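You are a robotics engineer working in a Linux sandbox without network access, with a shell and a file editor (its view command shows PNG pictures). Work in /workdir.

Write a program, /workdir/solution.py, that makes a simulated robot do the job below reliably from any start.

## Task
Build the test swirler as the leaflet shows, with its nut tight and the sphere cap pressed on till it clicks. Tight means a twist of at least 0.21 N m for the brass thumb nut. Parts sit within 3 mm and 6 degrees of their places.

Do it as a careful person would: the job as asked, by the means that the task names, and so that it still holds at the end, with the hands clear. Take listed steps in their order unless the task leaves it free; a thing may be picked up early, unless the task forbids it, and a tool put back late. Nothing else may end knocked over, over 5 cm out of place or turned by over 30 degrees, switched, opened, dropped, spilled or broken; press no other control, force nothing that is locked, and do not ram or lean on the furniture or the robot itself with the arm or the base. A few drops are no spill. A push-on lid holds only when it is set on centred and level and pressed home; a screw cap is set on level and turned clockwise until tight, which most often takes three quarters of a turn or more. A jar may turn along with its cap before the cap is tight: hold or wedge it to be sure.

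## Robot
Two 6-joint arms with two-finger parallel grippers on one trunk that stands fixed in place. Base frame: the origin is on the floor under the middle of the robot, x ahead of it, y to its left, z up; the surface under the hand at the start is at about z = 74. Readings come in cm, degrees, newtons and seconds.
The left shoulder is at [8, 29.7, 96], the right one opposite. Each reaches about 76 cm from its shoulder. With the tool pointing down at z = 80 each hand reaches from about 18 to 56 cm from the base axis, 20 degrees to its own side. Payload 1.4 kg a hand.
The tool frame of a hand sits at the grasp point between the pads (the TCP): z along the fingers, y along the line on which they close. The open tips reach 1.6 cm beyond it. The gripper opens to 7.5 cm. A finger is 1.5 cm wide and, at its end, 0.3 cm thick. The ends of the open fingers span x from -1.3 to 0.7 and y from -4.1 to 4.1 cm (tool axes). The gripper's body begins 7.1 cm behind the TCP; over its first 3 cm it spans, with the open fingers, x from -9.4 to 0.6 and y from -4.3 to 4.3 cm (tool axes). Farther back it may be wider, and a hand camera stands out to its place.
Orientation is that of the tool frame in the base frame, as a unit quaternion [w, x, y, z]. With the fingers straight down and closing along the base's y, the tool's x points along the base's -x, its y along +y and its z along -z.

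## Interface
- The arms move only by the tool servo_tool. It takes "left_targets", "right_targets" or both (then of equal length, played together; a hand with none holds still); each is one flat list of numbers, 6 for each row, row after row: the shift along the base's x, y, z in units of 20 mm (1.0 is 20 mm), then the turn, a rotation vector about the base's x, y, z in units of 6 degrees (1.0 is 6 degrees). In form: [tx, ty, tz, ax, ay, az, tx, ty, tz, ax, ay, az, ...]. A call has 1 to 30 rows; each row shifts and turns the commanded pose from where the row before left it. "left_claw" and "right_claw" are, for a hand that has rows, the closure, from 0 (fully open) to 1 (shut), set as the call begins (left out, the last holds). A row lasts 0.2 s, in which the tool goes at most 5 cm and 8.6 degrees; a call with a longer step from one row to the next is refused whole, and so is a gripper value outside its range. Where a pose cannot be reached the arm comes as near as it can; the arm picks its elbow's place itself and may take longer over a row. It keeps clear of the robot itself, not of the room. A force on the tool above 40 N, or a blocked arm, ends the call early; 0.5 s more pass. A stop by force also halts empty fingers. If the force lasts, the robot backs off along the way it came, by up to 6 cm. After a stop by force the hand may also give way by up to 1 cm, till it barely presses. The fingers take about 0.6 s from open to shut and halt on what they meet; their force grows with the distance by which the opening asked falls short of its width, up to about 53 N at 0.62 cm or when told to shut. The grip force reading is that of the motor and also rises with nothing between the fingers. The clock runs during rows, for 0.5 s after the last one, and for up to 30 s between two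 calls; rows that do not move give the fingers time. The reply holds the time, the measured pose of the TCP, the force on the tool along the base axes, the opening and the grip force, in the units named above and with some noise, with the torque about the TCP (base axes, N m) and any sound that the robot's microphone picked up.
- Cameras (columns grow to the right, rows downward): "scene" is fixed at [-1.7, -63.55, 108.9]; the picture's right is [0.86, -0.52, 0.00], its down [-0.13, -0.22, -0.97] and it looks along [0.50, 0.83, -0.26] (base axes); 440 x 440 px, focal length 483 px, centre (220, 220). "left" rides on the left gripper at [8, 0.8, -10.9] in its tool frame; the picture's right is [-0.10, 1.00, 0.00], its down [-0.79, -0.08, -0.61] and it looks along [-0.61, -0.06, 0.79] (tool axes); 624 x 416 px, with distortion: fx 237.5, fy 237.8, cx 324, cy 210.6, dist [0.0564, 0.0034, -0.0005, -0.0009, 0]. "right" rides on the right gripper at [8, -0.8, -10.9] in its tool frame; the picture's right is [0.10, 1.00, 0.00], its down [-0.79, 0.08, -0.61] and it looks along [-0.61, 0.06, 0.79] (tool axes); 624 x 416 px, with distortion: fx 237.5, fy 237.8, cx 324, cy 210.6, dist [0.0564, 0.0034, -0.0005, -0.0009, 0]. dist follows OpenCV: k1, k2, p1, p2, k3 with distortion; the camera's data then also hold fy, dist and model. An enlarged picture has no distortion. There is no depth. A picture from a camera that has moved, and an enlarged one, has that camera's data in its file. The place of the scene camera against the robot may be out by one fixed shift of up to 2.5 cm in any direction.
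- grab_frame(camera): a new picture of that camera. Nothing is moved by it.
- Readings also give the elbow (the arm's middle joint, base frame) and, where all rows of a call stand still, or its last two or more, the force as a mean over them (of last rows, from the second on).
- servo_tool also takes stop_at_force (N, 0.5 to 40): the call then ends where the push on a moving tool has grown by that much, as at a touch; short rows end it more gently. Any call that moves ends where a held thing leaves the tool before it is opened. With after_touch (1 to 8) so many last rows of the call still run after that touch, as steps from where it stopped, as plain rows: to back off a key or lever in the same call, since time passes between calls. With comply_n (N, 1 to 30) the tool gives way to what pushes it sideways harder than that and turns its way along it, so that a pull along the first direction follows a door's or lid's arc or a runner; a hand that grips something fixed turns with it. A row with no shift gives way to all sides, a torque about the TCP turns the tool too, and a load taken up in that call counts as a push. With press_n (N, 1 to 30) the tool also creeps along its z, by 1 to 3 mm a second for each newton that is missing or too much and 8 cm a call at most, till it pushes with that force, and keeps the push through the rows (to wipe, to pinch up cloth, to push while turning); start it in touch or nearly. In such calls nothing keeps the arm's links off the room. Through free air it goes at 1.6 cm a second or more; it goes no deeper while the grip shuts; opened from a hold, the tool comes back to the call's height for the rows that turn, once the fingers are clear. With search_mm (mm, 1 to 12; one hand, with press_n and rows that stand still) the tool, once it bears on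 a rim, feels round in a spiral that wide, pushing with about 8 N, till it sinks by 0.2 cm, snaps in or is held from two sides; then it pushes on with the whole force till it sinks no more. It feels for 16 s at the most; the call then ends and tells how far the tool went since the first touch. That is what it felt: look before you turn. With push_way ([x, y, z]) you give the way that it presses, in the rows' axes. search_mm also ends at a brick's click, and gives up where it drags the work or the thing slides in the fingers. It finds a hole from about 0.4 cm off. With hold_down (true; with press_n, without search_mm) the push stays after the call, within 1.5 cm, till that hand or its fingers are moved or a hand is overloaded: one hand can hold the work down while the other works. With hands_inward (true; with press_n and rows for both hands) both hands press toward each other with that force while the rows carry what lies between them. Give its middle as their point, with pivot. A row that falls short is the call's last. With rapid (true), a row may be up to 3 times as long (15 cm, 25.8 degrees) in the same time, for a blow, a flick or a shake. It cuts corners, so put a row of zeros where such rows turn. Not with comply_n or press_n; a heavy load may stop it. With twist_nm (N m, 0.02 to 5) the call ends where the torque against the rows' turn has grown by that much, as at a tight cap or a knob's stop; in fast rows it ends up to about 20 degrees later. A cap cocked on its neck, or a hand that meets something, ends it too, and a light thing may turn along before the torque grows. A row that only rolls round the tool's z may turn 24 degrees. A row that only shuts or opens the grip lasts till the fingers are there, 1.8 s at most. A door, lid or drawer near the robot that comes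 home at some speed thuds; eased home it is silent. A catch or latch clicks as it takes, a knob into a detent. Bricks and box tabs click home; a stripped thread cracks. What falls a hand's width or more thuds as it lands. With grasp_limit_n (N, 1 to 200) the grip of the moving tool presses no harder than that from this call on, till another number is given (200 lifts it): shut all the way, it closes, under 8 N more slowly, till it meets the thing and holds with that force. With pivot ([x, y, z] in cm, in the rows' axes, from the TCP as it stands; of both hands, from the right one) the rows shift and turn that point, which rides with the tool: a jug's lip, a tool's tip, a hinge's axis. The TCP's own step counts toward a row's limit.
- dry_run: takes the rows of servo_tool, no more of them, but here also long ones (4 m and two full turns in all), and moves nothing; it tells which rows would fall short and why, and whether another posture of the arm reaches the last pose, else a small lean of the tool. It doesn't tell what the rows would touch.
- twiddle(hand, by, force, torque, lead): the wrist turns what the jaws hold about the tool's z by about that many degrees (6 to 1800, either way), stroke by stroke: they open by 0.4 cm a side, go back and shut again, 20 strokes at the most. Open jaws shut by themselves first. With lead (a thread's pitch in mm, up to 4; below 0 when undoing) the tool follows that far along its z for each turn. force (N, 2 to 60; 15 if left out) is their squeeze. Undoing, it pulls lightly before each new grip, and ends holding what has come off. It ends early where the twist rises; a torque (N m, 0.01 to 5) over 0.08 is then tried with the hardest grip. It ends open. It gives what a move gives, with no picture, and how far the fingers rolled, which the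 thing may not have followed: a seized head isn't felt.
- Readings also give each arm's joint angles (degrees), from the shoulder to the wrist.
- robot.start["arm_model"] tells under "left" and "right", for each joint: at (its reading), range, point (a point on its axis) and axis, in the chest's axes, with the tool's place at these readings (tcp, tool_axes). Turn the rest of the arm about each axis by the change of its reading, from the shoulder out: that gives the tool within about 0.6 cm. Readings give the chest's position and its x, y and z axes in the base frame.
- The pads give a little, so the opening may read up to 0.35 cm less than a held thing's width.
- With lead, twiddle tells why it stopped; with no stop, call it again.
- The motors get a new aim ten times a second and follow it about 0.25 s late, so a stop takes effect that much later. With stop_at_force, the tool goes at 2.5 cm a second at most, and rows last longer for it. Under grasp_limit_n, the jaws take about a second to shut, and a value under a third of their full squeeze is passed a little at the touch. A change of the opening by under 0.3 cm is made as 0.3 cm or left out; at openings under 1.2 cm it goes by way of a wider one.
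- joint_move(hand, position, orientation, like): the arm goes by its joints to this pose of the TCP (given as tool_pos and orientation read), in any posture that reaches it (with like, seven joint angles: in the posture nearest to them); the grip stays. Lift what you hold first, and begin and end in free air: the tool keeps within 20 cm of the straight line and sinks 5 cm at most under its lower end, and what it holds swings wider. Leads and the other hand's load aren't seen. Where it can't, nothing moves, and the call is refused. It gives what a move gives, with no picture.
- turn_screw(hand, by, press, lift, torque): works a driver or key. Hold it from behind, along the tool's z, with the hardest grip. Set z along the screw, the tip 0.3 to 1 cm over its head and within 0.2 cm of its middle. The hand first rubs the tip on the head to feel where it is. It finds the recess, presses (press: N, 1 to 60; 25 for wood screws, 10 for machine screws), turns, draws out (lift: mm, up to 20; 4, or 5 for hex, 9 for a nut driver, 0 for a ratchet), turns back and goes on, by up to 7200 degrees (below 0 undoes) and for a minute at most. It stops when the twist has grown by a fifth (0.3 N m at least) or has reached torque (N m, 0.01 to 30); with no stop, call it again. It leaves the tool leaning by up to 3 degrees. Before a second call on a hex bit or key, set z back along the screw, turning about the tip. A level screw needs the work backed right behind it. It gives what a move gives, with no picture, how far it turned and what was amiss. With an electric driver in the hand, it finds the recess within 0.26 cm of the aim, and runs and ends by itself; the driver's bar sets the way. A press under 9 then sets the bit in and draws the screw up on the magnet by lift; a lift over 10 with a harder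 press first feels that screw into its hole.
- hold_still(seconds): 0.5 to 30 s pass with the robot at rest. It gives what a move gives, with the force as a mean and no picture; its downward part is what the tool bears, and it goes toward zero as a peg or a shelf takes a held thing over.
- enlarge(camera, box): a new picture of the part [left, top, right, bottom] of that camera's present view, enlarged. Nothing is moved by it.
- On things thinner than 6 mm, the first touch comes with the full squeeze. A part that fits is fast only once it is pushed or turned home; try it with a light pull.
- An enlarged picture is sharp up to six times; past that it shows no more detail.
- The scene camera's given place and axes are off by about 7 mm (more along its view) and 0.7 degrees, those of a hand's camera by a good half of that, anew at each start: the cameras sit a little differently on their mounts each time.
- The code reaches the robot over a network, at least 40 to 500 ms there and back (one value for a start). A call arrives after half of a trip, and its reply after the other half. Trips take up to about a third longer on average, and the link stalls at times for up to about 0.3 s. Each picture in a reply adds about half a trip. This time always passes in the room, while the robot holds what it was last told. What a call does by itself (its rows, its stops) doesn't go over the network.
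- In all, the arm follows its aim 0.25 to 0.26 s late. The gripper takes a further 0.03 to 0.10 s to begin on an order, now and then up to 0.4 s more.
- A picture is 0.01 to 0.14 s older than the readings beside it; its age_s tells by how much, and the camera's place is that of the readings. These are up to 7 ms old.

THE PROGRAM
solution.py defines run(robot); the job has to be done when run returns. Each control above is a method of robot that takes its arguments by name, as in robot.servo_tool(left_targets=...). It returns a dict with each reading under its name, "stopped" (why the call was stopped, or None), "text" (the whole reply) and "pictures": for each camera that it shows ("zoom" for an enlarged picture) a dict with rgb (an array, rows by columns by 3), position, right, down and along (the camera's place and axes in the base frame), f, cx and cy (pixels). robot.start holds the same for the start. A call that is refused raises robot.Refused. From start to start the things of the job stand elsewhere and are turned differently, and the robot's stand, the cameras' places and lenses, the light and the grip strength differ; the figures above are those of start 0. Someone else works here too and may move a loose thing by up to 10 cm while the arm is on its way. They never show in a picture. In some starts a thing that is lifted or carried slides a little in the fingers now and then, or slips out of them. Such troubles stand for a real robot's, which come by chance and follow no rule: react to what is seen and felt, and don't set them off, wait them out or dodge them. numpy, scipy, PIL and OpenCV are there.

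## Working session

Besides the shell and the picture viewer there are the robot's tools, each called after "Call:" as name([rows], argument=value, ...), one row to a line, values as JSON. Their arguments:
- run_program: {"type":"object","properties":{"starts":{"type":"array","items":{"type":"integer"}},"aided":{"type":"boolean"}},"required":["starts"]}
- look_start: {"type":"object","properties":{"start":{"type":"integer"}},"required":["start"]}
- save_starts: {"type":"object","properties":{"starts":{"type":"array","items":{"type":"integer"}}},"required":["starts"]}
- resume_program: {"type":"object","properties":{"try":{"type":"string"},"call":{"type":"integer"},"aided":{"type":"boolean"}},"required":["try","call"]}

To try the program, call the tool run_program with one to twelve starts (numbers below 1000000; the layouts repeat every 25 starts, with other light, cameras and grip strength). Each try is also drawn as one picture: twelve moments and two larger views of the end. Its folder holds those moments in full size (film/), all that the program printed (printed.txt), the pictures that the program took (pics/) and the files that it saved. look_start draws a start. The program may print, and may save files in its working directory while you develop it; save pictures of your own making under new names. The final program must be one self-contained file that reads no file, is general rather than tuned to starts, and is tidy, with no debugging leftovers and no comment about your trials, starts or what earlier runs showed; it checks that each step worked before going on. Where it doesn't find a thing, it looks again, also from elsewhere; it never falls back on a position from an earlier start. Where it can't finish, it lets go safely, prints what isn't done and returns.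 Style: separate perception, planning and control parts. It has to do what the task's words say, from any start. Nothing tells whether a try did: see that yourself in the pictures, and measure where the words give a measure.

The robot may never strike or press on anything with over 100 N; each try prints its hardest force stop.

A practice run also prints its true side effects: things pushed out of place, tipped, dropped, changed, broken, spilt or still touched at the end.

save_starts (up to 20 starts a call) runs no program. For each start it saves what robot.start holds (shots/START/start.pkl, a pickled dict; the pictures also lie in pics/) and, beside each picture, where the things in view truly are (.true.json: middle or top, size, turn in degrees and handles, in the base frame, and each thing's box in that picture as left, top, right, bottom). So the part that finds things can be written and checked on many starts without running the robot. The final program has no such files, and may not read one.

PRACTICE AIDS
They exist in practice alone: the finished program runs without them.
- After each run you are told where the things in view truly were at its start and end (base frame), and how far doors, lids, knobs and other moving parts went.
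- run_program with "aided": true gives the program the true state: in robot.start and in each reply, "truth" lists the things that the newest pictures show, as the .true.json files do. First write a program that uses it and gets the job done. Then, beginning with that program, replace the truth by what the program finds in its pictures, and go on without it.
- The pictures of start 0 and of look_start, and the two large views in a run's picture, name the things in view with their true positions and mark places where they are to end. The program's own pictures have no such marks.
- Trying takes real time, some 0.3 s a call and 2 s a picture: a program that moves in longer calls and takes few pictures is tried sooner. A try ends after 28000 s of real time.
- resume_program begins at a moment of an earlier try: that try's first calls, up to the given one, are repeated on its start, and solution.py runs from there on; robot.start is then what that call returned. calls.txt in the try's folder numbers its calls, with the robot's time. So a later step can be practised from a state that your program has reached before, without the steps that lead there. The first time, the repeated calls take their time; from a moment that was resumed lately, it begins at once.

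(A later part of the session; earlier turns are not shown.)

```bash
cd /workdir; cat src/h_survey.py src/i_eyes.py
```

```text
# =============================================================================
# Perception: the table top as a whole
# =============================================================================

class Grid:
    """Square cells over the table; rows run along the base's x, columns along its y."""

    LOW, HIGH = np.array([10.0, -62.0]), np.array([90.0, 66.0])

    def __init__(self, cell):
        self.cell = cell
        self.shape = tuple(((self.HIGH - self.LOW) / cell).astype(int))
        self.spots = self.LOW + cell * np.dstack(np.indices(self.shape))

    def index(self, spots):
        cells = np.round((spots[..., :2] - self.LOW) / self.cell).astype(int)
        return tuple(np.moveaxis(np.clip(cells, 0, np.subtract(self.shape, 1)), -1, 0))

    def cover(self, points):
        """The cells under the convex hull of some points."""
        corners = np.round((points[:, :2] - self.LOW) / self.cell).astype(np.int32)[:, ::-1]
        return cv2.fillConvexPoly(np.zeros(self.shape, np.uint8), cv2.convexHull(corners.copy()), 1) > 0

    def away(self, cells):
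        """From each cell to the nearest of the given ones."""
        return distance_transform_edt(~cells) * self.cell


class View:
    """A whole picture with each pixel named by its colour, judged against the table's."""

    # Log ratios of red and of blue to green, less those of the table.
    TINTS = {'table': (0, 0), 'grey': (0.13, 0.10), 'red': (1.25, -0.07),
             'blue': (-0.33, 0.62), 'brass': (0.37, -0.87)}
    NAMES = list(TINTS) + ['other', 'hidden']

    def __init__(self, picture, hand, read, hidden):
        """hidden: sets of points whose hulls block the view."""
        self.picture, self.hand, self.read = picture, hand, read
        blocked = np.zeros(picture.rgb.shape[:2], np.uint8)
        for points in hidden:
            cv2.fillConvexPoly(blocked, cv2.convexHull(picture.pixels(points).astype(np.int32)), 1)
        blocked = cv2.dilate(blocked, np.ones((15, 15), np.uint8)) > 0
        self.names = np.where(blocked, self.NAMES.index('hidden'), 0).astype(np.uint8)
        tones = np.log(cv2.GaussianBlur(picture.rgb.astype(np.float32), (0, 0), 1.0) + 8)
        tones = np.dstack([tones[..., 0] - tones[..., 1], tones[..., 2] - tones[..., 1], tones[..., 1]])
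        tones -= self._table_tone(tones)
        misses = norm(tones[:, :, None, :2] - np.array(list(self.TINTS.values()), np.float32), axis=-1)
        table = ((misses[..., 0] < 0.08) & (tones[..., 2] > -0.9)).astype(np.uint8)
        table = cv2.morphologyEx(cv2.medianBlur(table, 3), cv2.MORPH_OPEN, np.ones((3, 3), np.uint8))
        misses[..., 0] = np.inf
        names = np.where(misses.min(2) < 0.45, misses.argmin(2), self.NAMES.index('other'))
        self.names[~blocked] = np.where(table, 0, names)[~blocked]
        self.brightness = tones[..., 2]

    def _table_tone(self, tones):
        """The commonest of the greener tones in the middle of the table."""
        spots = np.array(list(itertools.product(range(30, 62), range(-25, 38), [TABLE])))
        seen, pixels = self.look(spots)
        found = tones[pixels][seen]
        found = found[found[:, :2].sum(1) < np.percentile(found[:, :2].sum(1), 70)]
        near = norm(found[:, None, :2] - found[::10, :2], axis=2) < 0.04
        return np.median(found[near[:, near.sum(0).argmax()]], 0)

    def look(self, points):
        """Which points are in view, and their pixels as array indices."""
        ahead = apply(inv(self.picture.camera), points)
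        pixels = self.picture.pixels(points)
        seen = self.picture.shows(pixels) & (ahead[..., 2] > 0.4 * norm(ahead, axis=-1))
        columns, rows = np.moveaxis(np.where(seen[..., None], np.round(pixels), 0).astype(int), -1, 0)
        return seen & (self.names[rows, columns] != self.NAMES.index('hidden')), (rows, columns)


class Survey:
    """Some views laid over each other on the table's plane."""

    GRID = Grid(0.25)
    BRIGHTNESS = {'black': (-9, -0.3), 'dark': (-0.8, 0.15), 'light': (-0.1, 9)}

    def __init__(self, views):
        self.views = views
        points = np.dstack([self.GRID.spots, np.full(self.GRID.shape, TABLE + 0.5)])
        self.counts = np.zeros((len(View.NAMES),) + self.GRID.shape, np.float32)
        self.brightness = np.zeros(self.GRID.shape, np.float32)
        for view in views:
            seen, pixels = view.look(points)
            weight = seen * (30 / norm(points - view.picture.camera[:3, 3], axis=2)) ** 4
            for index, counts in enumerate(self.counts):
                counts += weight * (view.names[pixels] == index)
            self.brightness += weight * view.brightness[pixels]
        self.total = self.counts.sum(0)

    def _mean(self, values, kernel):
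        def blurred(image):
            return cv2.filter2D(image.astype(np.float32), -1, kernel / kernel.sum())
        return blurred(values / (self.total + 1e-6)) / np.maximum(blurred(self.total > 0), 0.8)

    def _kernels(self, points):
        """A footprint round its middle, and a band round that."""
        cell = self.GRID.cell
        half = int((norm(points, axis=1).max() + 2) / cell)
        inside = np.zeros((2 * half + 1,) * 2, np.uint8)
        corners = cv2.convexHull(np.round(16 * (points[:, ::-1] / cell + half)).astype(np.int32))
        cv2.fillConvexPoly(inside, corners, 1, shift=4)
        away = distance_transform_edt(1 - inside) * cell
        return inside.astype(np.float32), ((away > 0.3) & (away < 1.4)).astype(np.float32)

    def candidates(self, kind, least=0.2):
        """Scores and poses of the patches that have this kind's colour and outline, best first."""
        grey = kind.colour in self.BRIGHTNESS
        table, counts = self.counts[[0, View.NAMES.index('grey' if grey else kind.colour)]]
        low, high = self.BRIGHTNESS.get(kind.colour, (-9, 9))
        best, chosen, poses = np.zeros(self.GRID.shape), np.zeros(self.GRID.shape, int), []
        for rest in kind.rests:
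            for T in [turn(z=angle) @ rest for angle in kind.headings(rest)]:
                inside, band = self._kernels(apply(T, kind.points)[:, :2])
                brightness = self._mean(self.brightness, inside)
                outline = self._mean(self.total - table, inside) + self._mean(table, band) - 1
                score = (outline * np.minimum(self._mean(counts, inside) / 0.6, 1) ** 2
                         * (brightness > low) * (brightness < high))
                chosen[score > best] = len(poses)
                best = np.maximum(best, score)
                poses.append(T)
        found = []
        while best.max() > least and len(found) < 6:
            cell = np.unravel_index(best.argmax(), best.shape)
            spot = self.GRID.spots[cell]
            found.append((best[cell], shift(*spot, TABLE) @ poses[chosen[cell]]))
            best[norm(self.GRID.spots - spot, axis=2) < kind.radius + 1] = 0
        return found

    def surroundings(self, things):
        """All but the given things, as high as the lowest sight lines to the table that pass over it."""
        grid = Surroundings.GRID
        table = (self.counts[0] > 0.25 * self.total)[self.GRID.index(grid.spots)]
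        for thing in things:
            table |= grid.away(grid.cover(apply(thing.pose, thing.kind.points))) < 1.2
        patches = label(table)[0]
        table = patches == np.bincount(patches[table]).argmax()
        table = ~binary_opening(~table, np.ones((2, 2)), border_value=1)
        heights = np.where(table, 0.0, Surroundings.TOP)
        for height in np.r_[1:12, 12:Surroundings.TOP:2]:
            undecided = heights > height
            points = np.c_[grid.spots[undecided], np.full(undecided.sum(), TABLE + height)]
            passes = 0
            for view in self.views:
                seen, pixels = view.look(points)
                eye = view.picture.camera[:3, 3]
                lands = eye + (points - eye) * (eye[2] - TABLE) / max(eye[2] - TABLE - height, 0.1)
                passes = passes | (seen & (view.names[pixels] == 0) & table[grid.index(lands)])
            heights[undecided] = np.where(passes, height, Surroundings.TOP)
        heights = np.minimum(heights, Surroundings.UNSEEN)
        room = grid.cover(np.vstack([grid.spots[table], grid.LOW, (grid.LOW[0], AIRSPACE[1])]))
        heights[room & (grid.spots[..., 0] < 36) & (table.cumsum(0) == 0)] = 0
        return Surroundings(table, heights)


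class Surroundings:
    """The walls and other people's things, as a height map."""

    GRID, TOP = Grid(0.5), 36.0
    UNSEEN = np.where((GRID.spots < AIRSPACE[:2]).all(-1), AIRSPACE[2] - TABLE, TOP)

    def __init__(self, table=np.zeros(GRID.shape, bool), heights=UNSEEN):
        self.table, self.heights = table, heights
        self.table_room = self.GRID.away(~table)
        solid = np.arange(0, self.TOP, self.GRID.cell) < heights[..., None]
        self.field = (self.GRID.cell * distance_transform_edt(~solid)).astype(np.float32)

    def room_on_table(self, spots):
        return self.table_room[self.GRID.index(spots)]

    def distance(self, points):
        level = np.clip((points[..., 2] - TABLE) / self.GRID.cell, 0, self.field.shape[2] - 1)
        return self.field[(*self.GRID.index(points), level.astype(int))] - self.GRID.cell


# =============================================================================
# Perception: measuring things from close by
# =============================================================================

class Eyes:
    GOOD, SURE = 0.45, 0.55  # shares of a shape's edges that have to be found

    def __init__(self, world, calibration):
        self.world, self.calibration = world, calibration

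    def close_up(self, arm, thing, slack, sinking=0.0):
        points = apply(thing.pose, thing.kind.points)
        return arm.picture(np.vstack([points + unit(points - thing.middle) * slack, points - sinking * UP]))

    def view(self, arm):
        """A whole picture, sorted by colour."""
        picture, tool = arm.picture(), arm.pose
        hidden = [apply(tool @ T, part.corners) for part, T, _ in hand_shape(arm.gap).members]
        hidden += [apply(thing.pose, thing.kind.points) for thing in self.world.carried_by(arm)]
        return View(picture, arm.hand, arm.read, hidden)

    def survey(self, views):
        for view in views:
            view.picture.camera = self.calibration.camera(view.hand, view.read)
        return Survey(views)

    def fingers(self, arm, doubt):
        """Learns from the fingers how the camera sits on the hand."""
        picture = arm.picture(apply(arm.pose, list(itertools.product([0], (-4.5, 4.5), (-3, 3)))))
        picture.camera = self.calibration.mount(arm.hand)
        sight = -unit(picture.camera[:3, 3]) * doubt[2]
        fit = max((Fit(picture, finger_edges(arm.gap), shift(*sight * k), doubt) for k in (0, -0.7, 0.7, -1.4, 1.4)),
                  key=lambda fit: fit.support)
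        shown(picture, fit, 'fingers', to_step(fit.pose))
        return fit.support > 0.65 and self.calibration.learn_fingers(
            arm.hand, inv(picture.camera) @ fit.pose, fit.information)

    def sight_plate(self, arm, rough, anew=False):
        """Learns from the plate where the camera is; anew, also where the plate is."""
        plate = self.world.plate
        picture = self.close_up(arm, plate, 4 if rough else 1)
        fit = self.fit(arm, picture, [plate], plate.pose,
                       *(((2, 2, 1, 2.5, 2.5, 4), range(-15, 16, 10)) if rough else ((0.5, 0.5, 0.5, 1, 1, 1.5),)))
        if fit.support < self.SURE:
            return not rough and self.sight_plate(arm, True)
        if anew:
            self.calibration.put_plate(fit.pose)
        learnt = self.calibration.learn_plate(arm.hand, arm.read, inv(picture.camera) @ fit.pose, fit.information)
        plate.put(self.calibration.plate())
        return learnt

    def covers(self, arm, picture, own):
        """What may stand between the camera and these things."""
        eye, near = picture.camera[:3, 3], []
        sight = own[0].middle - eye
        for other in self.world.things:
            share = np.clip((other.middle - eye) @ sight / (sight @ sight), 0, 1)
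            if other not in own and (norm(eye + share * sight - other.middle)
                                     < other.kind.reach + own[0].kind.reach):
                near.append((other.kind.shape, other.pose))
        return Group([(hand_shape(arm.gap + 0.25), arm.pose)] + near)

    @staticmethod
    def body(things, frame):
        return Group([(thing.kind.shape, inv(frame) @ thing.pose) for thing in things])

    def fit(self, arm, picture, own, frame, doubt, turns=(0,)):
        """Fits some things as one body; doubt and the turns to try count in the given frame."""
        shape, covers = self.body(own, frame), self.covers(arm, picture, own)
        best = max((Fit(picture, shape, frame @ turn(z=angle), doubt, covers) for angle in turns),
                   key=lambda fit: fit.support)
        best.motion = best.pose @ inv(frame)
        shown(picture, best, own[0].kind.name, best.step)
        return best

    def standing(self, arm, thing, picture=None, without=None, doubt=(0.6, 0.6, 0.2, 0.4, 0.4, 2), turns=(0,)):
        """A thing on the table as it is seen from here; None if it isn't about where it was."""
        picture = picture or self.close_up(arm, thing, 1.5)
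        own = [part for part in [thing] + self.world.carried_by(thing) if part is not without]
        frame = shift(*thing.middle[:2], TABLE)
        fit = self.fit(arm, picture, own, frame, doubt, turns)
        if fit.support < self.GOOD:
            return None
        seen = fit.motion @ thing.pose
        level = shift(*fit.pose[:2, 3], TABLE) @ turn(z=heading(fit.pose[:3, 0]))
        thing.put(level @ inv(frame) @ thing.pose)
        return seen

    def identify(self, arm, thing):
        """Tells whether a thing is truly about where a survey put it, and how it is turned."""
        if thing.kind is PLATE:
            turns = range(0, 360 if self.world.carried_by(thing) else 40, 10)
        elif len(thing.kind.headings(thing.pose)) > 1:
            turns = (0, -10, 10, 180, 170, 190)
        else:
            turns = (0,)
        picture = self.close_up(arm, thing, 2.5)
        return self.standing(arm, thing, picture, doubt=(1, 1, 0.2, 0.4, 0.4, 4), turns=turns) is not None

    def locate(self, arm, thing):
        """Like standing, but also for a thing in a host."""
        if thing.host is None:
            return self.standing(arm, thing)
        seen = self.standing(arm, thing.host, self.close_up(arm, thing, 3.5))
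        return None if seen is None else seen @ thing.local

    def held(self, arm, thing):
        """A thing's pose in the tool's frame, as far as the camera tells it; a clear slide is remembered."""
        picture = self.close_up(arm, thing, 1.0, sinking=1.5)
        sight = PAD * UP - self.calibration.mount(arm.hand)[:3, 3]
        frame = arm.pose @ shift(z=PAD) @ turn(y=heading(sight[[2, 0]]))
        shape, covers = self.body([thing], frame), self.covers(arm, picture, [thing])
        method = EdgeOnFit if thing.kind is VANE and arm.gap < 1 else GripFit
        stayed = method(picture, shape, frame, covers)
        slid = max([method(picture, shape, guess, covers)
                    for guess in stayed.slid_guesses(unit(-frame[2, :3] * [1, 0, 1]))] + [stayed],
                   key=lambda fit: fit.support)
        fit = slid if slid.support > max(1.25 * stayed.support, method.GOOD) else stayed
        note('  options', stayed.support, slid.support, to_step(inv(frame) @ slid.pose))
        shown(picture, fit, 'held ' + thing.kind.name, difference(frame, fit.pose))
        seen = fit.pose @ inv(frame) @ thing.pose if fit.support > method.GOOD else thing.pose
        if fit is not stayed:
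            thing.put(seen, arm)
        return inv(arm.pose) @ seen

    def seated(self, arm, thing):
        """How far (a step) a thing is from where it was put in its host; None if it isn't seen."""
        picture = self.close_up(arm, thing, 3.5)
        host = self.standing(arm, thing.host, picture, without=thing)
        if host is None:
            return None
        true_place = thing.host.pose
        thing.host.put(host)
        fit = self.fit(arm, picture, [thing], thing.pose, (0.1, 0.1, 0.3, 1.5, 1.5, 1.5))
        thing.host.put(true_place)
        return fit.step if fit.support >= self.GOOD else None
```

```bash
cd /workdir; cat src/k_plan.py src/l_strategy.py
```

```text
# =============================================================================
# Planning: clearance, routes, and how to take a part from one place to another
# =============================================================================

def straight(A, B, stride=2.0):
    """Poses along the straight line from A to B, without A."""
    step = difference(A, B)
    count = int(np.ceil(max(norm(step[:3]) / stride, norm(step[3:]) / 7, 1e-6)))
    return [moved(A, step * k / count) for k in range(1, count + 1)]


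def raised(T, height):
    return shift(z=height) @ T


def points_of(things, frame):
    """Points on the surfaces of some things, in the given frame."""
    return np.vstack([np.zeros((0, 3))] + [apply(inv(frame) @ thing.pose, thing.kind.points) for thing in things])


class World:
    """The kit's things and their surroundings, as obstacles."""

    FAR = 3.0

    def __init__(self):
        self.things = [Thing(kind) for kind in (PLATE, RACK, HUB, SHROUD, PLUG, COLLAR, NUT, CAP)]
        self.plate, self.rack = self.things[:2]
        for slot in RACK_SLOTS:
            self.things.append(Thing(VANE))
            self.things[-1].put(self.rack.pose @ slot @ SUNK, self.rack)
        self.surroundings = Surroundings()

    def all(self, kind):
        return [thing for thing in self.things if thing.kind is kind]

    def carried_by(self, host):
        """All that goes where the host goes."""
        direct = [thing for thing in self.things if thing.host is host]
        return direct + [other for thing in direct for other in self.carried_by(thing)]

    @contextmanager
    def supposing(self, thing, place):
        """Lets a thing be somewhere else for a while."""
        before = thing.host, thing.local
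        thing.put(place)
        try:
            yield
        finally:
            thing.host, thing.local = before

    def room_on_table(self, spots, without):
        """From each spot to the nearest outline of a thing or of the free table."""
        outlines = np.vstack([apply(thing.pose, thing.kind.points)[:, :2] for thing in self.things
                              if thing.host is None and thing not in without])
        return np.minimum(cKDTree(outlines).query(spots)[0], self.surroundings.room_on_table(spots))

    def unclaimed(self, spot):
        """Whether nothing that is known stands at a spot on the table."""
        mapped = self.surroundings.table.any()
        return ((not mapped or self.surroundings.room_on_table(spot) > 0)
                and all(thing.kind.shape.distance(apply(inv(thing.pose), spot + 0.5 * UP)) > 0
                        and norm((thing.middle - spot)[:2]) > 0.7 * thing.kind.radius
                        for thing in self.things if thing.host is None))

    def distance(self, points, without=()):
        """From each point to the nearest thing, up to FAR."""
        flat = points.reshape(-1, 3)
        low, high = flat.min(0), flat.max(0)
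        nearest = np.minimum(self.surroundings.distance(flat), self.FAR)
        for thing in self.things:
            if thing in without:
                continue
            middle, reach = thing.middle, thing.kind.reach + self.FAR
            if norm(np.clip(middle, low, high) - middle) < reach:
                near = np.flatnonzero(((flat - middle) ** 2).sum(1) < reach ** 2)
                found = thing.kind.shape.distance(apply(inv(thing.pose), flat[near]))
                nearest[near] = np.minimum(nearest[near], found)
        return nearest.reshape(points.shape[:-1])

    def clearance(self, tools, points, margins=0.0, without=()):
        """For each tool pose: the room between its points and the things, and the table."""
        tools = np.asarray(tools)
        spread = points @ tools[:, :3, :3].transpose(0, 2, 1) + tools[:, None, :3, 3]
        return ((self.distance(spread, without) - margins).min(1),
                (spread[..., 2] - TABLE - margins).min(1))


Transfer = namedtuple('Transfer', 'cost hand thing grip')
Target = namedtuple('Target', 'host places travel spinning', defaults=[True])  # in the host's frame


def places_of(target, kind):
    """All poses in which a part of this kind fills the target, in its host's frame."""
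    symmetries = kind.symmetries if target.spinning else [np.eye(4)]
    return np.array([place @ S for place in target.places for S in symmetries])


def grip_on(arm, thing):
    return Grip(inv(thing.local), arm.gap, 0)


def frame_of(target):
    return np.eye(4) if target.host is None else target.host.pose


class Planner:
    JOINT_ROOM = 3.0
    ROOM = 1.5  # kept round the hand on its way
    APPROACH = 3.5  # the hand comes straight down from this high
    HOVER = 1.5  # a part is lined up this high over the mouth of its seat
    OPENING, LETTING_GO = 1.4, 0.8  # the gap beyond a part's width
    AT_HOME = box((-13, 30), (-9, 9), (-40, 3))  # the space that a waiting arm takes, in its tool's frame

    def __init__(self, world, calibration):
        self.world, self.calibration = world, calibration
        self.random = np.random.default_rng(0)

    def joint_room(self, hand, tools):
        return self.calibration.chains[hand].margin(self.calibration.joints(hand, tools))

    def home(self, hand):
        """Where an arm waits; the right one, which does less of the work, swings well aside."""
        swing = turn(z=-30 if hand == 'right' else 0)
        return shift(*self.calibration.chains[hand].base) @ swing @ shift(19, 0, 98) @ POINTING_DOWN

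    def room_to_other_arm(self, hand, tools, points):
        back = inv(self.home(other_hand(hand))) @ np.asarray(tools)
        return self.AT_HOME.distance(points @ back[:, :3, :3].transpose(0, 2, 1) + back[:, None, :3, 3]).min(1)

    def room(self, hand, tools, points, margins, without=()):
        """For each tool pose: how far its points are from all else, the other arm at home included."""
        return np.min([self.room_to_other_arm(hand, tools, points),
                       *self.world.clearance(tools, points, margins, without)], 0)

    def viewpoints(self, hand, target, points, margins, without=()):
        """Free poses, drawn by chance, from which the hand's camera sees a point; the nearest first."""
        eyes = self.random.uniform((18, -36, 98), (56, 36, 113), (2500, 3))
        eyes = eyes[np.argsort(norm(eyes - target, axis=1))[:700]]
        ahead = heading(target[:2] - self.calibration.chains[hand].base)
        tools = np.array([aimed(eye, target, ahead + self.random.uniform(-100, 100)) for eye in eyes])
        tools = tools[self.joint_room(hand, tools) > 8]
        tools = tools[(tools[:, 2] @ np.c_[points, np.ones(len(points))].T).min(1) > AIRSPACE[2] + 2]
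        if len(tools) == 0:
            return tools
        return tools[self.room(hand, tools, points[::2], margins[::2], without) > 1]

    def varied(self, hand, tools, count):
        """Some of the poses, with joint angles as unlike as can be; a middling one first."""
        q = self.calibration.joints(hand, tools) / [1, 1, 1, 1, 1, 3]
        chosen = [np.argmin(norm(q - q.mean(0), axis=1))]
        while len(chosen) < count:
            chosen.append(np.argmax(norm(q[:, None] - q[chosen], axis=2).min(1)))
        return tools[chosen[:1] + sorted(chosen[1:], key=lambda i: q[i, 5])]

    def stroke(self, hand, tool, gap, without):
        """The longest free clockwise turn of an upright tool: its first and last angle from the given pose."""
        angles = np.arange(360, -361, -4)
        tools = np.array([tool @ turn(z=-angle) for angle in angles])
        free = ((self.joint_room(hand, tools) > self.JOINT_ROOM)
                & (self.joint_room(hand, raised(tools, self.APPROACH)) > 0)
                & (self.room(hand, tools, hand_points(gap), HAND_MARGINS, without) > 0.1))
        runs = label(free)[0]
        if not runs.any():
            return None
        longest = angles[runs == np.bincount(runs[free]).argmax()]
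        return longest[0], longest[-1]

    def posture_costs(self, hand, tools, rise):
        """How awkward each tool pose is; infinite if it, or the way up from it, is out of reach."""
        room = np.minimum(self.joint_room(hand, tools), self.joint_room(hand, raised(tools, rise)))
        roll = np.nan_to_num(self.calibration.joints(hand, tools)[:, 5])
        cost = (np.degrees(np.arccos(np.clip(-tools[:, 2, 2], -1, 1))) / 50 + 3 * abs(tools[:, 2, 1])
                + np.maximum(15 - room, 0) / 12 + abs(roll) / 300)
        return np.where(room > self.JOINT_ROOM, cost, np.inf)

    def best_pose(self, hand, tools, rise, gap, without, least=0.08):
        """The cost and index of the best of some tool poses, to be left straight upward."""
        costs, best = self.posture_costs(hand, tools, rise), (np.inf, None)
        heights = np.linspace(0, rise, 2 + int(rise / 3))
        for i in np.argsort(costs):
            if costs[i] >= best[0]:
                break
            way = [raised(tools[i], h) for h in heights]
            things, table = self.world.clearance(way, hand_points(gap), HAND_MARGINS, without)
            if (min(things.min(), table.min()) > least
                    and self.room_to_other_arm(hand, way, PALM_POINTS).min() > self.ROOM):
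                best = min(best, (costs[i] + 1.5 * max(0, 1 - things.min()) ** 2, i), key=lambda b: b[0])
        return best

    def placing(self, hand, thing, grip, target, least=0.08):
        """The cost of the best place in the target for a part held so, and that place."""
        places = places_of(target, thing.kind)
        cost, i = self.best_pose(hand, frame_of(target) @ places @ grip.pose, target.travel + self.HOVER,
                                 grip.width + self.LETTING_GO, [thing] + self.world.carried_by(thing), least)
        return cost, None if i is None else places[i]

    def transfer(self, things, target, hands=HANDS):
        """The best way to take one of the things into the target in one grip; None if there is none."""
        kind, options = things[0].kind, []
        places = frame_of(target) @ places_of(target, kind)
        grips, symmetries = kind.grips, kind.symmetries
        if not target.spinning:
            grips = [grip._replace(pose=S @ grip.pose) for grip in grips for S in symmetries]
            symmetries = np.eye(4)[None]
        for hand, grip in itertools.product(hands, grips):
            fixed = grip.cost + 0.5 * hands.index(hand)
            placing = self.posture_costs(hand, places @ grip.pose, target.travel + self.HOVER).min()
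            for thing in things:
                tools = thing.pose @ symmetries @ grip.pose
                least = fixed + placing + self.posture_costs(hand, tools, self.APPROACH).min()
                options.append((least, fixed, hand, thing, grip, tools))
        best, placings = Transfer(np.inf, None, None, None), {}
        for least, fixed, hand, thing, grip, tools in sorted(options, key=lambda option: option[0]):
            if least >= best.cost:
                break
            key = hand, id(grip)
            if key not in placings:
                placings[key] = self.placing(hand, thing, grip, target)[0]
            if fixed + placings[key] < best.cost:
                cost, i = self.best_pose(hand, tools, self.APPROACH, grip.width + self.OPENING, [thing])
                if fixed + placings[key] + cost < best.cost:
                    best = Transfer(fixed + placings[key] + cost, hand, thing,
                                    grip._replace(pose=symmetries[i] @ grip.pose))
        return None if best.hand is None else best

    def peering(self, hand, hover, gap, thing, host):
        """A free pose near hover from which the camera sees enough of the host past the thing in the hand."""
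        offsets = np.array([(0, 0, 0), (0, 0, -1.5)] + [
            turn(z=angle)[:3, :3] @ (away, 0, drop)
            for away in (4, 7, 10, 13, 17) for angle in range(0, 360, 30) for drop in (0, -4, -8)])
        tools = np.array([shift(*offset) @ hover for offset in offsets])
        marks = points_of([host] + self.world.carried_by(host), np.eye(4))
        marks = marks[norm((marks - hover[:3, 3])[:, :2], axis=1) < 10][::17]
        covers = Group([(hand_shape(gap), np.eye(4)), (thing.kind.shape, thing.local)])
        points = np.vstack([hand_points(gap), apply(thing.local, thing.kind.points)])
        camera, best, most = self.calibration.mount(hand), hover, 0
        for tool in tools[self.joint_room(hand, tools) > 1]:
            local = apply(inv(tool), marks)
            ahead = apply(inv(camera), local)
            share = np.mean((abs(ahead[:, :2]) < ahead[:, 2:] * [1.1, 0.8]).all(1) & ~covers.hides(camera[:3, 3], local))
            if share > most + 0.05 and (most == 0 or self.room(hand, [tool], points, 0, [thing])[0] > self.ROOM):
                best, most = tool, share
            if most > 0.45:
                break
        note('  peering', most, best[:3, 3] - hover[:3, 3])
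        return best

    def sweep(self, hand, A, B):
        """Poses on the way from A to B with all joints turning evenly, without A."""
        chain = self.calibration.chains[hand]
        q0, q1 = chain.joints(A), chain.joints(B)
        fine = [chain.forward(q) for q in np.linspace(q0, q1, 5)]
        steps = np.array([difference(a, b) for a, b in zip(fine, fine[1:])])
        count = int(np.ceil(4 * max(norm(steps[:, :3], axis=1).max() / 2.5,
                                    norm(steps[:, 3:], axis=1).max() / 7, 1e-6)))
        return [chain.forward(q) for q in np.linspace(q0, q1, count + 1)[1:-1]] + [B]

    def lifted(self, hand, T, height):
        """T brought to a height, or as near it as the arm gets by drawing in toward its base."""
        inward = np.r_[unit(self.calibration.chains[hand].base - T[:2, 3]), 0]
        shares, backs = np.meshgrid((1, 0.75, 0.5, 0.25, 0), range(16), indexing='ij')
        options = np.tile(T, (shares.size, 1, 1))
        options[:, :3, 3] += np.outer(backs, inward) + np.outer(shares, UP) * (height - T[2, 3])
        reached = np.flatnonzero(self.joint_room(hand, options) > 1)
        return options[reached[0]] if len(reached) else T

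    def ways(self, hand, start, goal):
        """The corners of ways to try: arches, and detours by a place where the tool changes its height."""
        chain, lifted = self.calibration.chains[hand], partial(self.lifted, hand)
        low, high = start[2, 3], goal[2, 3]
        heights = [(max(low, high) + rise,) * 2 for rise in (0, 2, 4, 7, 10, 13, 16)]
        ways = [[start, lifted(start, first), lifted(goal, last), goal] for first, last in heights]
        heights += [(low + a, high + b) for a, b in itertools.product((0, 2.5, 5), repeat=2)]
        for first, last in heights:
            leave, arrive = lifted(start, first), lifted(goal, last)
            for _ in range(16):
                share = min(self.random.uniform(0, 1.6), 1)
                via = chain.forward((1 - share) * chain.joints(start) + share * chain.joints(goal))
                via = moved(via, self.random.normal(size=6) * [7, 7, 0, 3, 3, 12])
                ways.append([start, leave, lifted(via, first), lifted(via, last), arrive, goal])
        return [np.array(way) for way in ways if self.joint_room(hand, np.array(way[1:-1])).min() > -1]

    def way_cost(self, corners, loaded):
        """A way's length; with a load, also how far that would fall, the more so near the table's borders."""
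        steps = norm([difference(A, B) / [1, 1, 1, 8, 8, 8] for A, B in zip(corners, corners[1:])], axis=1)
        middles = (corners[1:, :3, 3] + corners[:-1, :3, 3]) / 2
        exposure = 1 + 3 * np.exp(-self.world.surroundings.room_on_table(middles) / 8)
        return steps @ (1 + loaded * exposure * ((middles[:, 2] - TABLE) / 7) ** 2)

    def route(self, hand, start, goal, gap, load):
        """Rows for a free way between two poses, slow where it is tight; None if there is none."""
        bodies = [(hand_points(gap), HAND_MARGINS)] + [(points_of(load, start), 0.0)] * bool(load)

        def room(tools):
            return np.stack([self.room(hand, tools, *body, load) for body in bodies], 1)

        def lack(tools, found):
            """By how much the room falls short; near the ends, no more is asked than there is at them."""
            away = np.stack([norm(tools[:, :3, 3] - T[:3, 3], axis=1) for T in (start, goal)], 1)[..., None]
            wanted = np.minimum((ends - 0.15 + 0.1 * np.maximum(away - 7, 0)).min(1), self.ROOM)
            return (wanted - found).max() if found.min() > min(ends.min() - 0.15, 0.3) else np.inf

        ends, best, least = room([start, goal]), None, 1.0
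        for corners in sorted(self.ways(hand, start, goal), key=partial(self.way_cost, loaded=bool(load))):
            if lack(corners[1:-1], room(corners[1:-1])) >= least:
                continue
            tools = [T for A, B in zip(corners, corners[1:]) if norm(difference(A, B)) > 1e-3
                     for T in self.sweep(hand, A, B)] or [goal]
            if lack(np.array(tools[::3]), room(tools[::3])) >= least:
                continue
            fine = np.array([T for A, B in zip([start] + tools, tools) for T in (between(A, B, 0.5), B)])
            found = room(fine)
            if lack(fine, found) < least:
                tight = minimum_filter1d(found.min(1), 5) < 0.9 * self.ROOM
                best, least = list(fine[tight | (np.arange(len(fine)) % 2 == 1)]), lack(fine, found)
                if least <= 0:
                    break
        note('  route', least, len(best or ()))
        return best


def aimed(eye, target, facing):
    """A tool pose whose camera, at eye, sees the target clear of the fingers."""
    z = unit(np.subtract(target, eye))
    y = unit(np.cross(z, turn(z=facing)[:3, :3] @ [-1, 0, 0]))
    return pose(np.stack([np.cross(y, z), y, z], 1), eye) @ turn(y=16) @ shift(-8, 0, 10.9)


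# =============================================================================
# Planning: which move comes next
# =============================================================================

Move = namedtuple('Move', 'transfer target')


class Strategy:
    EASY = 2.2  # a transfer that costs more is worth a move that prepares it
    SPOTS = np.array(list(itertools.product(np.arange(26.0, 52), np.arange(-18.0, 42))))

    def __init__(self, world, planner):
        self.world, self.planner, self.plate = world, planner, world.plate

    def loose(self, kind):
        return [thing for thing in self.world.all(kind) if thing.host is not self.plate]

    def vacant(self, host, places, kind):
        filled = [apply(thing.local, kind.middle) for thing in self.world.all(kind) if thing.host is host]
        return [place for place in places
                if all(norm(apply(place, kind.middle) - middle) > 1.2 for middle in filled)]

    def seats(self, kind):
        return Target(self.plate, self.vacant(self.plate, kind.seats, kind), kind.travel)

    def next_move(self, kind):
        """The move that puts a part of this kind on the plate, or that prepares for it."""
        settling = self.settle_plate()
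        if settling:
            return settling
        things, seats = self.loose(kind), self.seats(kind)
        direct = self.planner.transfer(things, seats)
        if direct is None or direct.cost > self.EASY:
            to_beat = np.inf if direct is None else direct.cost - 0.7
            helping = self.help_vanes(things, to_beat) if kind is VANE else self.relay(things[0], seats, to_beat)
            if helping:
                return helping
        return direct and Move(direct, seats)

    def work_costs(self, spots):
        """How bad spots are for the plate, by the left arm's reach and its room to turn above them."""
        reach = norm(spots - self.planner.calibration.chains['left'].base, axis=-1)
        overhead = self.world.surroundings.distance(np.c_[spots, np.full(len(spots), TABLE + 24)])
        return np.maximum(reach - 42, 0) + np.maximum(32 - reach, 0) + np.maximum(15 - overhead, 0)

    def settle_plate(self):
        """A move toward having the plate at a good spot for the work; None if it is at one."""
        plate, here = self.plate, self.plate.pose[:2, 3]
        if self.work_costs(here[None])[0] < 2.5:
            return None
        small = [thing for thing in self.world.things if thing.host is None and thing.kind in ORDER]
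        spots = self.SPOTS[self.work_costs(self.SPOTS) < 1.5]
        spots = spots[self.world.room_on_table(spots, [plate] + small) > PLATE.radius + 1.2]
        gaps = np.array([norm(spots - thing.middle[:2], axis=1) - thing.kind.radius - PLATE.radius
                         for thing in small] + [np.full(len(spots), 9.0)])
        room = np.minimum(self.world.room_on_table(spots, [plate] + small) - PLATE.radius,
                          np.where(gaps > 1, gaps, 9).min(0))
        costs = (self.work_costs(spots) + 4 * (gaps <= 1).sum(0) + np.maximum(3 - room, 0)
                 + norm(spots - here, axis=1) / 20)
        for i in np.argsort(costs)[:30:3]:
            target = Target(None, [shift(*spots[i], TABLE)], 0)
            blockers = [thing for thing, gap in zip(small, gaps[:, i]) if gap <= 1]
            move = self.set_aside(blockers[0], spots[i]) if blockers else self.move([plate], target)
            if move:
                return move
        return None

    def move(self, things, target):
        transfer = self.planner.transfer(things, target)
        return transfer and Move(transfer, target)

    def set_aside(self, thing, reserved):
        """Takes a part out of the way of a spot that the plate is to have."""
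        for spot in self.free_spots(thing, reserved)[:8]:
            move = self.move([thing], Target(None, [shift(*spot, TABLE) @ thing.kind.rests[0]], 0))
            if move:
                return move
        return None

    def put_away(self, arm, thing):
        """Where a part that is in the hand can be left; None if there is no such place."""
        targets = [Target(None, [shift(*spot, TABLE) @ turn(z=angle) @ rest for rest in thing.kind.rests
                                 for angle in (range(0, 360, 30) if lean(rest) > 1 else [0])], 0)
                   for spot in self.free_spots(thing)[:10]]
        if thing.kind is VANE:
            targets.insert(0, Target(self.world.rack, self.rack_slots(), SLOT_DEPTH))
        for target in targets:
            if target.places and self.planner.placing(arm.hand, thing, grip_on(arm, thing), target)[1] is not None:
                return target
        return None

    def rack_slots(self):
        return self.vacant(self.world.rack, [slot @ SUNK for slot in RACK_SLOTS], VANE)

    def relay(self, thing, seats, to_beat):
        """Takes a part to a spot on the table from which its seat is easier to reach."""
        best, least = None, np.inf
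        for spot in self.free_spots(thing)[:12]:
            for place in [shift(*spot, TABLE) @ turn(z=angle) @ rest for rest in thing.kind.rests
                          for angle in (range(0, 360, 60) if lean(rest) > 1 else [0])]:
                with self.world.supposing(thing, place):
                    onward = self.planner.transfer([thing], seats)
                if onward and onward.cost < min(to_beat, least):
                    target = Target(None, [place], 0)
                    there = self.planner.transfer([thing], target)
                    if there and there.cost + onward.cost < least:
                        best, least = Move(there, target), there.cost + onward.cost
        return best

    def free_spots(self, thing, reserved=None):
        """Places on the table with room for a thing and the hand round it, the handiest first."""
        grid = self.SPOTS
        room = self.world.room_on_table(grid, [thing]) - thing.kind.radius
        if reserved is not None:
            room = np.minimum(room, norm(grid - reserved, axis=1) - PLATE.radius - thing.kind.radius)
        reach = np.max([norm(grid - chain.base, axis=1) for chain in self.planner.calibration.chains.values()], 0)
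        cost = np.maximum(reach - 42, 0) / 5 + np.maximum(5 - room, 0)
        spots = []
        for i in np.argsort(cost):
            if room[i] > 1.5 and all(norm(grid[i] - spot) > 3 for spot in spots):
                spots.append(grid[i])
        return spots

    def plain_cost(self, vane):
        """The cost of taking a vane upright by its faces."""
        grip = VANE.grips[0]
        return self.planner.best_pose('left', vane.pose @ VANE.symmetries @ grip.pose, Planner.APPROACH,
                                      grip.width + Planner.OPENING, [vane])[0]

    def help_vanes(self, vanes, to_beat):
        """Turns the plate if a vane is handy, else takes a vane to a handier slot of the rack."""
        handiest = min(vanes, key=self.plain_cost)
        if self.plain_cost(handiest) < 1.2:
            return self.turn_plate(handiest, to_beat)
        rack, options = self.world.rack, []
        for slot in self.rack_slots():
            with self.world.supposing(handiest, rack.pose @ slot):
                options.append((self.plain_cost(handiest), slot))
        handy = [slot for cost, slot in options if cost < min(1.2, min(c for c, _ in options) + 0.2)]
        return self.move(vanes, Target(rack, handy, SLOT_DEPTH)) if handy else None

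    def turn_plate(self, vane, to_beat):
        """Turns the plate so that most of its vacant slots are easy to reach."""
        plate, grip = self.plate, VANE.grips[0]
        vacant, options = self.seats(VANE).places, []
        for angle in range(-180, 180, 20):
            place = plate.pose @ turn(z=angle)
            with self.world.supposing(plate, place):
                costs = [self.planner.placing('left', vane, grip, Target(plate, [seat], SLOT_DEPTH))[0]
                         for seat in vacant]
            if min(costs) + self.plain_cost(vane) < min(to_beat, self.EASY):
                options.append((np.minimum(costs, 3).sum() + abs(angle) / 400, place))
        for _, place in sorted(options, key=lambda option: option[0]):
            move = self.move([plate], Target(None, [place], 0, spinning=False))
            if move:
                return move
        return None
```

```bash
cd /workdir; cat src/m_control.py src/n_job.py
```

```text
# =============================================================================
# Control: one arm, moved in true poses
# =============================================================================

class Trouble(Exception):
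    """A move didn't work; lost is the thing that isn't where it was believed to be, if any."""

    def __init__(self, what, lost=None):
        super().__init__(what)
        self.lost = lost


def pose_read(readings, hand):
    w, x, y, z = readings[hand + '_orientation']
    return pose(Rotation.from_quat([x, y, z, w]).as_matrix(), readings[hand + '_tool_pos'])


def camera_read(data):
    u, _, v = np.linalg.svd(np.stack([data['right'], data['down'], data['along']], 1))
    return pose(u @ v, data['position'])


class Arm:
    ROW_UNITS = np.array([2, 2, 2, 6, 6, 6])

    def __init__(self, robot, hand, calibration):
        self.robot, self.hand, self.calibration = robot, hand, calibration
        self.reply = robot.start
        self.read = self.aim = pose_read(self.reply, hand)
        self.heard = ''
        self.lift = 0.0  # N, upward: what the command is set to exert
        self.touching = False  # whether the tool may be held off its aim by what it touches

    @property
    def pose(self):
        """The tool's true pose."""
        return self.calibration.tool(self.hand, self.read)

    @property
    def gap(self):
        return self.reply[self.hand + '_finger_gap']

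    @property
    def twist(self):
        """N m against a clockwise turn about the vertical."""
        return self.reply[self.hand + '_ft_torque'][2]

    def joint_room(self, tools):
        return self.calibration.chains[self.hand].margin(self.calibration.joints(self.hand, np.array(tools)))

    def call(self, name, **arguments):
        try:
            self.reply = getattr(self.robot, name)(**arguments)
        except self.robot.Refused as refusal:
            raise Trouble('the robot refused a call: %s' % refusal)
        self.heard += self.reply.get('heard', '')
        self.read = self.aim = pose_read(self.reply, self.hand)
        return self.reply

    def follow(self, tools, rest=2, gap=None, lift=None, touching=False, **options):
        """Runs through the poses, a row each, and tells whether it got to the end."""
        chain = self.calibration.chains[self.hand]
        only_friction = norm(difference(self.aim, self.read)[:3]) < 0.3
        if tools and (self.joint_room(tools) < -2).any():
            raise Trouble('a pose is out of reach of the %s arm' % self.hand)
        reads = [between(self.aim, self.read, 0 if self.touching else 0.6 if only_friction else 1)]
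        reads += [self.calibration.reading(self.hand, T) for T in tools]
        lifts = np.linspace(self.lift, self.lift if lift is None else lift, len(reads))
        commands = [chain.straining(T, force * UP) for T, force in zip(reads, lifts)]
        rows = [difference(A, B) / self.ROW_UNITS for A, B in zip(commands, commands[1:])]
        rows += [np.zeros(6)] * rest
        if gap is not None:
            options[self.hand + '_claw'] = float(np.clip(1 - gap / FULL_GAP, 0, 1))
        for first in range(0, len(rows), 30):
            options[self.hand + '_targets'] = np.ravel(rows[first:first + 30]).tolist()
            if self.call('servo_tool', **options)['stopped']:
                note('STOP', self.reply['stopped'])
                self.lift, self.touching = 0.0, False
                return False
        self.aim, self.lift, self.touching = reads[-1], lifts[-1], touching
        return True

    def glide(self, goal, stride=1.0, **options):
        begin = self.calibration.tool(self.hand, self.aim) if self.touching else self.pose
        return self.follow(straight(begin, goal, stride), **options)

    def strain(self, lift):
        """Stays in place and takes up an upward force; a negative one presses down."""
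        here = self.calibration.tool(self.hand, self.aim) if self.touching else self.pose
        return self.follow([here] * (2 + int(abs(lift - self.lift) / 3)), lift=lift, touching=self.touching)

    def settle(self, goal, tolerance=0.06):
        """Works off the sideways lag that the joints' friction leaves."""
        for _ in range(4):
            miss = difference(self.pose, goal)
            if norm(miss * [1, 1, 0, 0.1, 0.1, 0.1]) < tolerance:
                return
            self.glide(raised(goal, -miss[2]), 0.5)

    def open(self, gap):
        self.follow([], rest=3, gap=gap, touching=self.touching)

    def shut(self):
        self.follow([], rest=6, gap=0)

    def picture(self, points=None):
        """A picture from this hand's camera: whole, or enlarged round some points."""
        if points is None:
            data = self.robot.grab_frame(camera=self.hand)['pictures'][self.hand]
        else:
            whole = Picture(self.robot.start['pictures'][self.hand],
                            self.calibration.camera(self.hand, self.read))
            data = self.robot.enlarge(camera=self.hand, box=whole.frame_round(points))['pictures']['zoom']
        return Picture(data, self.calibration.camera(self.hand, self.read))


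# =============================================================================
# Control: taking parts and putting them down
# =============================================================================

class Handler:
    NUDGES = ((0, 0), (0, 0), (0.15, 0), (-0.15, 0), (0, 0.15), (0, -0.15))  # of each try at a seat

    def __init__(self, arms, world, planner, eyes):
        self.arms, self.world, self.planner, self.eyes = arms, world, planner, eyes

    def outline(self, arm):
        """Points of the hand and its load in the tool's frame, their margins, and the load."""
        load = self.world.carried_by(arm)
        points = np.vstack([hand_points(arm.gap)]
                           + [apply(inv(arm.pose) @ thing.pose, thing.kind.points) for thing in load])
        return points, np.r_[HAND_MARGINS, np.zeros(len(points) - len(HAND_MARGINS))], load

    def travel(self, arm, goal):
        way = self.planner.route(arm.hand, arm.pose, goal, arm.gap, self.world.carried_by(arm))
        if way is None:
            raise Trouble('no free way for the %s arm' % arm.hand)
        if not arm.follow(way):
            raise Trouble('the %s arm was stopped on its way' % arm.hand)

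    def rise(self, arm):
        """Straight up, till the hand and its load are above all that stands on the table."""
        lowest = apply(arm.pose, self.outline(arm)[0])[:, 2].min()
        goal = self.planner.lifted(arm.hand, arm.pose, arm.pose[2, 3] + AIRSPACE[2] + 1 - lowest)
        if lowest < AIRSPACE[2] and goal is not None:
            arm.glide(goal, 1.5)

    def park(self, arm):
        home = self.planner.home(arm.hand)
        if norm(difference(arm.pose, home)[:3]) > 3:
            self.travel(arm, home)

    def arm(self, hand):
        """An arm to work with; the other one gets out of its way."""
        self.park(self.arms[other_hand(hand)])
        return self.arms[hand]

    def carry(self, move):
        arm, thing = self.arm(move.transfer.hand), move.transfer.thing
        self.take(arm, thing, move.transfer.grip)
        self.put(arm, thing, move.target)

    def put(self, arm, thing, target):
        (self.set_down if target.host is None else self.insert)(arm, thing, target)

    def reach(self, arm, thing, grip):
        """Shuts the fingers on a part; gives its pose as seen, and the tool's before they shut."""
        arm.open(grip.width + Planner.OPENING)
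        self.travel(arm, raised(thing.pose @ grip.pose, Planner.APPROACH))
        seen = self.eyes.locate(arm, thing)
        if seen is None:
            raise Trouble('the %s is not where it was' % thing.kind.name, thing.host or thing)
        goal = seen @ grip.pose
        arm.glide(raised(goal, Planner.APPROACH - 0.8))
        if not arm.glide(raised(goal, 0.5), 0.5, stop_at_force=12):
            arm.glide(raised(arm.pose, Planner.APPROACH))
            raise Trouble('the fingers met something', thing.host or thing)
        arm.glide(goal, 0.4)
        arm.settle(goal, 0.12)
        before = arm.pose
        arm.shut()
        note('shut', thing.kind.name, arm.gap, grip.width, difference(goal, before)[:3], difference(goal, arm.pose))
        if abs(arm.gap + 0.12 - grip.width) > 0.3:
            arm.open(grip.width + Planner.OPENING)
            arm.glide(raised(arm.pose, Planner.APPROACH))
            raise Trouble('the fingers missed the %s' % thing.kind.name, thing.host or thing)
        return seen, before

    def take(self, arm, thing, grip):
        seen, before = self.reach(arm, thing, grip)
        if thing.host is not None:
            again = self.eyes.locate(arm, thing)
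            note('again', again is not None and to_step(inv(seen) @ again))
            seen = seen if again is None else again
        self.hold(arm, thing, seen)
        weight = sum(part.kind.weight for part in self.world.carried_by(arm))
        if weight > 2:
            arm.strain(weight)
        arm.glide(raised(before, Planner.APPROACH if weight < 5 else 2.5), 0.7)
        note('lifted', difference(before, arm.pose), arm.reply[arm.hand + '_ft_force'])

    @staticmethod
    def hold(arm, thing, seen):
        """The closing fingers have centred the thing between them."""
        thing.put(seen, arm)
        thing.local = shift(y=-apply(thing.local, thing.kind.middle)[1]) @ thing.local

    @staticmethod
    def check_hold(arm, thing):
        if arm.gap < 0.2:
            raise Trouble('the %s is not in the fingers' % thing.kind.name, thing)

    def best_place(self, arm, thing, target):
        place = self.planner.placing(arm.hand, thing, grip_on(arm, thing), target, -0.3)[1]
        if place is None:
            raise Trouble('no place for the %s as it is held' % thing.kind.name)
        return place

    def set_down(self, arm, thing, target):
        place = self.best_place(arm, thing, target)
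        goal = place @ inv(thing.local)
        self.travel(arm, raised(goal, 2.5))
        self.check_hold(arm, thing)
        arm.glide(raised(goal, 1.2), 0.5)
        arm.glide(raised(goal, -0.3), 0.3, touching=True)
        note('down', difference(goal, arm.pose), arm.reply[arm.hand + '_ft_force'])
        self.release(arm, thing, place, None)

    def insert(self, arm, thing, target):
        for nudge in self.NUDGES:
            self.check_hold(arm, thing)
            place = self.best_place(arm, thing, target)
            goal = self.line_up(arm, thing, target, place) @ shift(*nudge)
            if self.lower(arm, goal, target.travel) and (thing.kind is not CAP or self.press(arm)):
                break
            arm.glide(raised(goal, target.travel + Planner.HOVER))
        else:
            raise Trouble('the %s does not go in' % thing.kind.name)
        self.release(arm, thing, target.host.pose @ place, target.host)
        note('seated', self.eyes.seated(arm, thing))

    def line_up(self, arm, thing, target, place):
        """Brings a part over its place; gives the tool's pose with the part home."""
        height = target.travel + Planner.HOVER
        hover = raised(target.host.pose @ place @ inv(thing.local), height + 1.5)
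        self.travel(arm, self.planner.peering(arm.hand, hover, arm.gap, thing, target.host))
        host = self.eyes.standing(arm, target.host, self.eyes.close_up(arm, target.host, 1))
        if host is None:
            raise Trouble('the %s is not where it was' % target.host.kind.name, target.host)
        if norm(difference(arm.pose, hover)[:2]) > 2:
            self.travel(arm, raised(host @ place @ inv(thing.local), height))
        self.check_hold(arm, thing)
        return host @ place @ inv(self.eyes.held(arm, thing))

    def lower(self, arm, goal, travel):
        """Lowers a part into the mouth of its seat and on; False if it is held up."""
        arm.glide(raised(goal, travel + 1.3))
        arm.glide(raised(goal, travel + 0.45), 0.4)
        arm.settle(raised(goal, travel + 0.45))
        note('mouth', difference(raised(goal, travel + 0.45), arm.pose))
        inside = raised(goal, max(travel - 1.5, -0.3))
        arm.glide(inside, 0.25, stop_at_force=12, touching=True)
        note('in', difference(inside, arm.pose), arm.reply[arm.hand + '_ft_force'])
        if difference(inside, arm.pose)[2] > 0.75:
            return False
        if travel > 1.2:
            arm.glide(raised(goal, -0.3), 0.5, stop_at_force=12, touching=True)
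            note('home', difference(goal, arm.pose), arm.reply[arm.hand + '_ft_force'])
        return difference(goal, arm.pose)[2] < 0.45

    @staticmethod
    def press(arm):
        """Presses ever harder until a snap is heard."""
        arm.heard = ''
        for force in range(6, 27, 3):
            if not arm.strain(-force) or 'snap' in arm.heard:
                break
        note('pressed', force, arm.heard, arm.reply[arm.hand + '_ft_force'])
        arm.strain(0)
        return 'snap' in arm.heard

    def release(self, arm, thing, place, host):
        if arm.lift:
            arm.strain(0)
        arm.open(arm.gap + Planner.LETTING_GO + 0.2)
        thing.put(place, host)
        arm.glide(raised(arm.pose, Planner.APPROACH))


class Spanner:
    """Screws the nut down with the left hand, stroke by stroke."""

    GRIP = Grip(shift(z=0.7) @ POINTING_DOWN @ shift(z=-PAD), 2.95, 0)
    NEEDED, AIMED_AT = 0.22, 0.32  # N m beyond the friction of free turning
    BEARING = 0.08  # N m at which the nut has met the collar
    LONGEST = 1.6 * 360 * (THREAD_TOP - NUT_HOME) / PITCH

    def __init__(self, handler):
        self.handler = handler
        self.twists = []  # (degrees turned, N m read)

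    @property
    def turned(self):
        return self.twists[-1][0] if self.twists else 0

    def gains(self):
        """Each twist so far beyond the friction of free turning, as the mean of two readings."""
        angles, twists = np.array([(0, 0)] + self.twists).T
        free = twists[angles < self.turned - 240]
        return angles[1:], (twists[1:] + twists[:-1]) / 2 - np.clip(np.median(free) if len(free) else 1, 0, 0.15)

    def ended(self):
        """The twist is there, or it has stopped growing as the fingers slip."""
        angles, gains = self.gains()
        slack = np.r_[0, angles[gains < self.AIMED_AT / 2]][-1]
        return bool(self.twists) and (gains[-1] > self.AIMED_AT or self.turned - slack > 110
                                      or self.turned > self.LONGEST)

    def tighten(self, nut):
        handler, arm = self.handler, self.handler.arm('left')
        stack = [nut.host] + handler.world.carried_by(nut.host)
        gap = self.GRIP.width + Planner.LETTING_GO + 0.3
        span = handler.planner.stroke(arm.hand, nut.pose @ self.GRIP.pose, gap, stack)
        if span is None or span[0] - span[1] < 50:
            raise Trouble('there is no room to turn the nut')
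        first, last = span
        seen, _ = handler.reach(arm, nut, self.GRIP._replace(pose=turn(z=first) @ self.GRIP.pose))
        axis = shift(*seen[:3, 3]) @ turn(z=heading(seen[:3, 0]))

        def tool(angle):
            return axis @ shift(z=-min(PITCH * self.turned / 360, THREAD_TOP - NUT_HOME)) @ turn(z=angle) @ self.GRIP.pose

        while True:
            self.stroke(arm, tool, first, last)
            arm.strain(0)
            arm.open(gap)
            if self.ended():
                break
            arm.follow([tool(angle) for angle in np.linspace(last, first, 2 + (first - last) // 8)[1:]])
            arm.settle(tool(first), 0.12)
            arm.shut()
        arm.glide(raised(arm.pose, Planner.APPROACH))
        nut.local = raised(nut.local, NUT_HOME - nut.local[2, 3])
        note('seated', handler.eyes.seated(arm, nut), self.turned, self.gains()[1][-8:])
        if self.gains()[1][-10:].max() < self.NEEDED:
            raise Trouble('the nut does not get tight')

    def stroke(self, arm, tool, angle, last):
        """One clockwise stroke; once the nut bears, in short steps that press the plate down against spinning."""
        while angle > last and not self.ended():
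            bearing = bool(self.twists) and self.gains()[1][-1] > self.BEARING
            step = min(12 if bearing else 48, angle - last)
            way = [tool(a) for a in np.linspace(angle, angle - step, 2 + (step - 1) // 8)[1:]]
            if not arm.follow(way, rest=3, lift=-9 if bearing else -3, touching=True):
                raise Trouble('the hand was stopped at the nut')
            angle -= step
            self.twists.append((self.turned + step, arm.twist))
            note('twist', self.turned, arm.twist, arm.reply[arm.hand + '_ft_force'], arm.heard)
```

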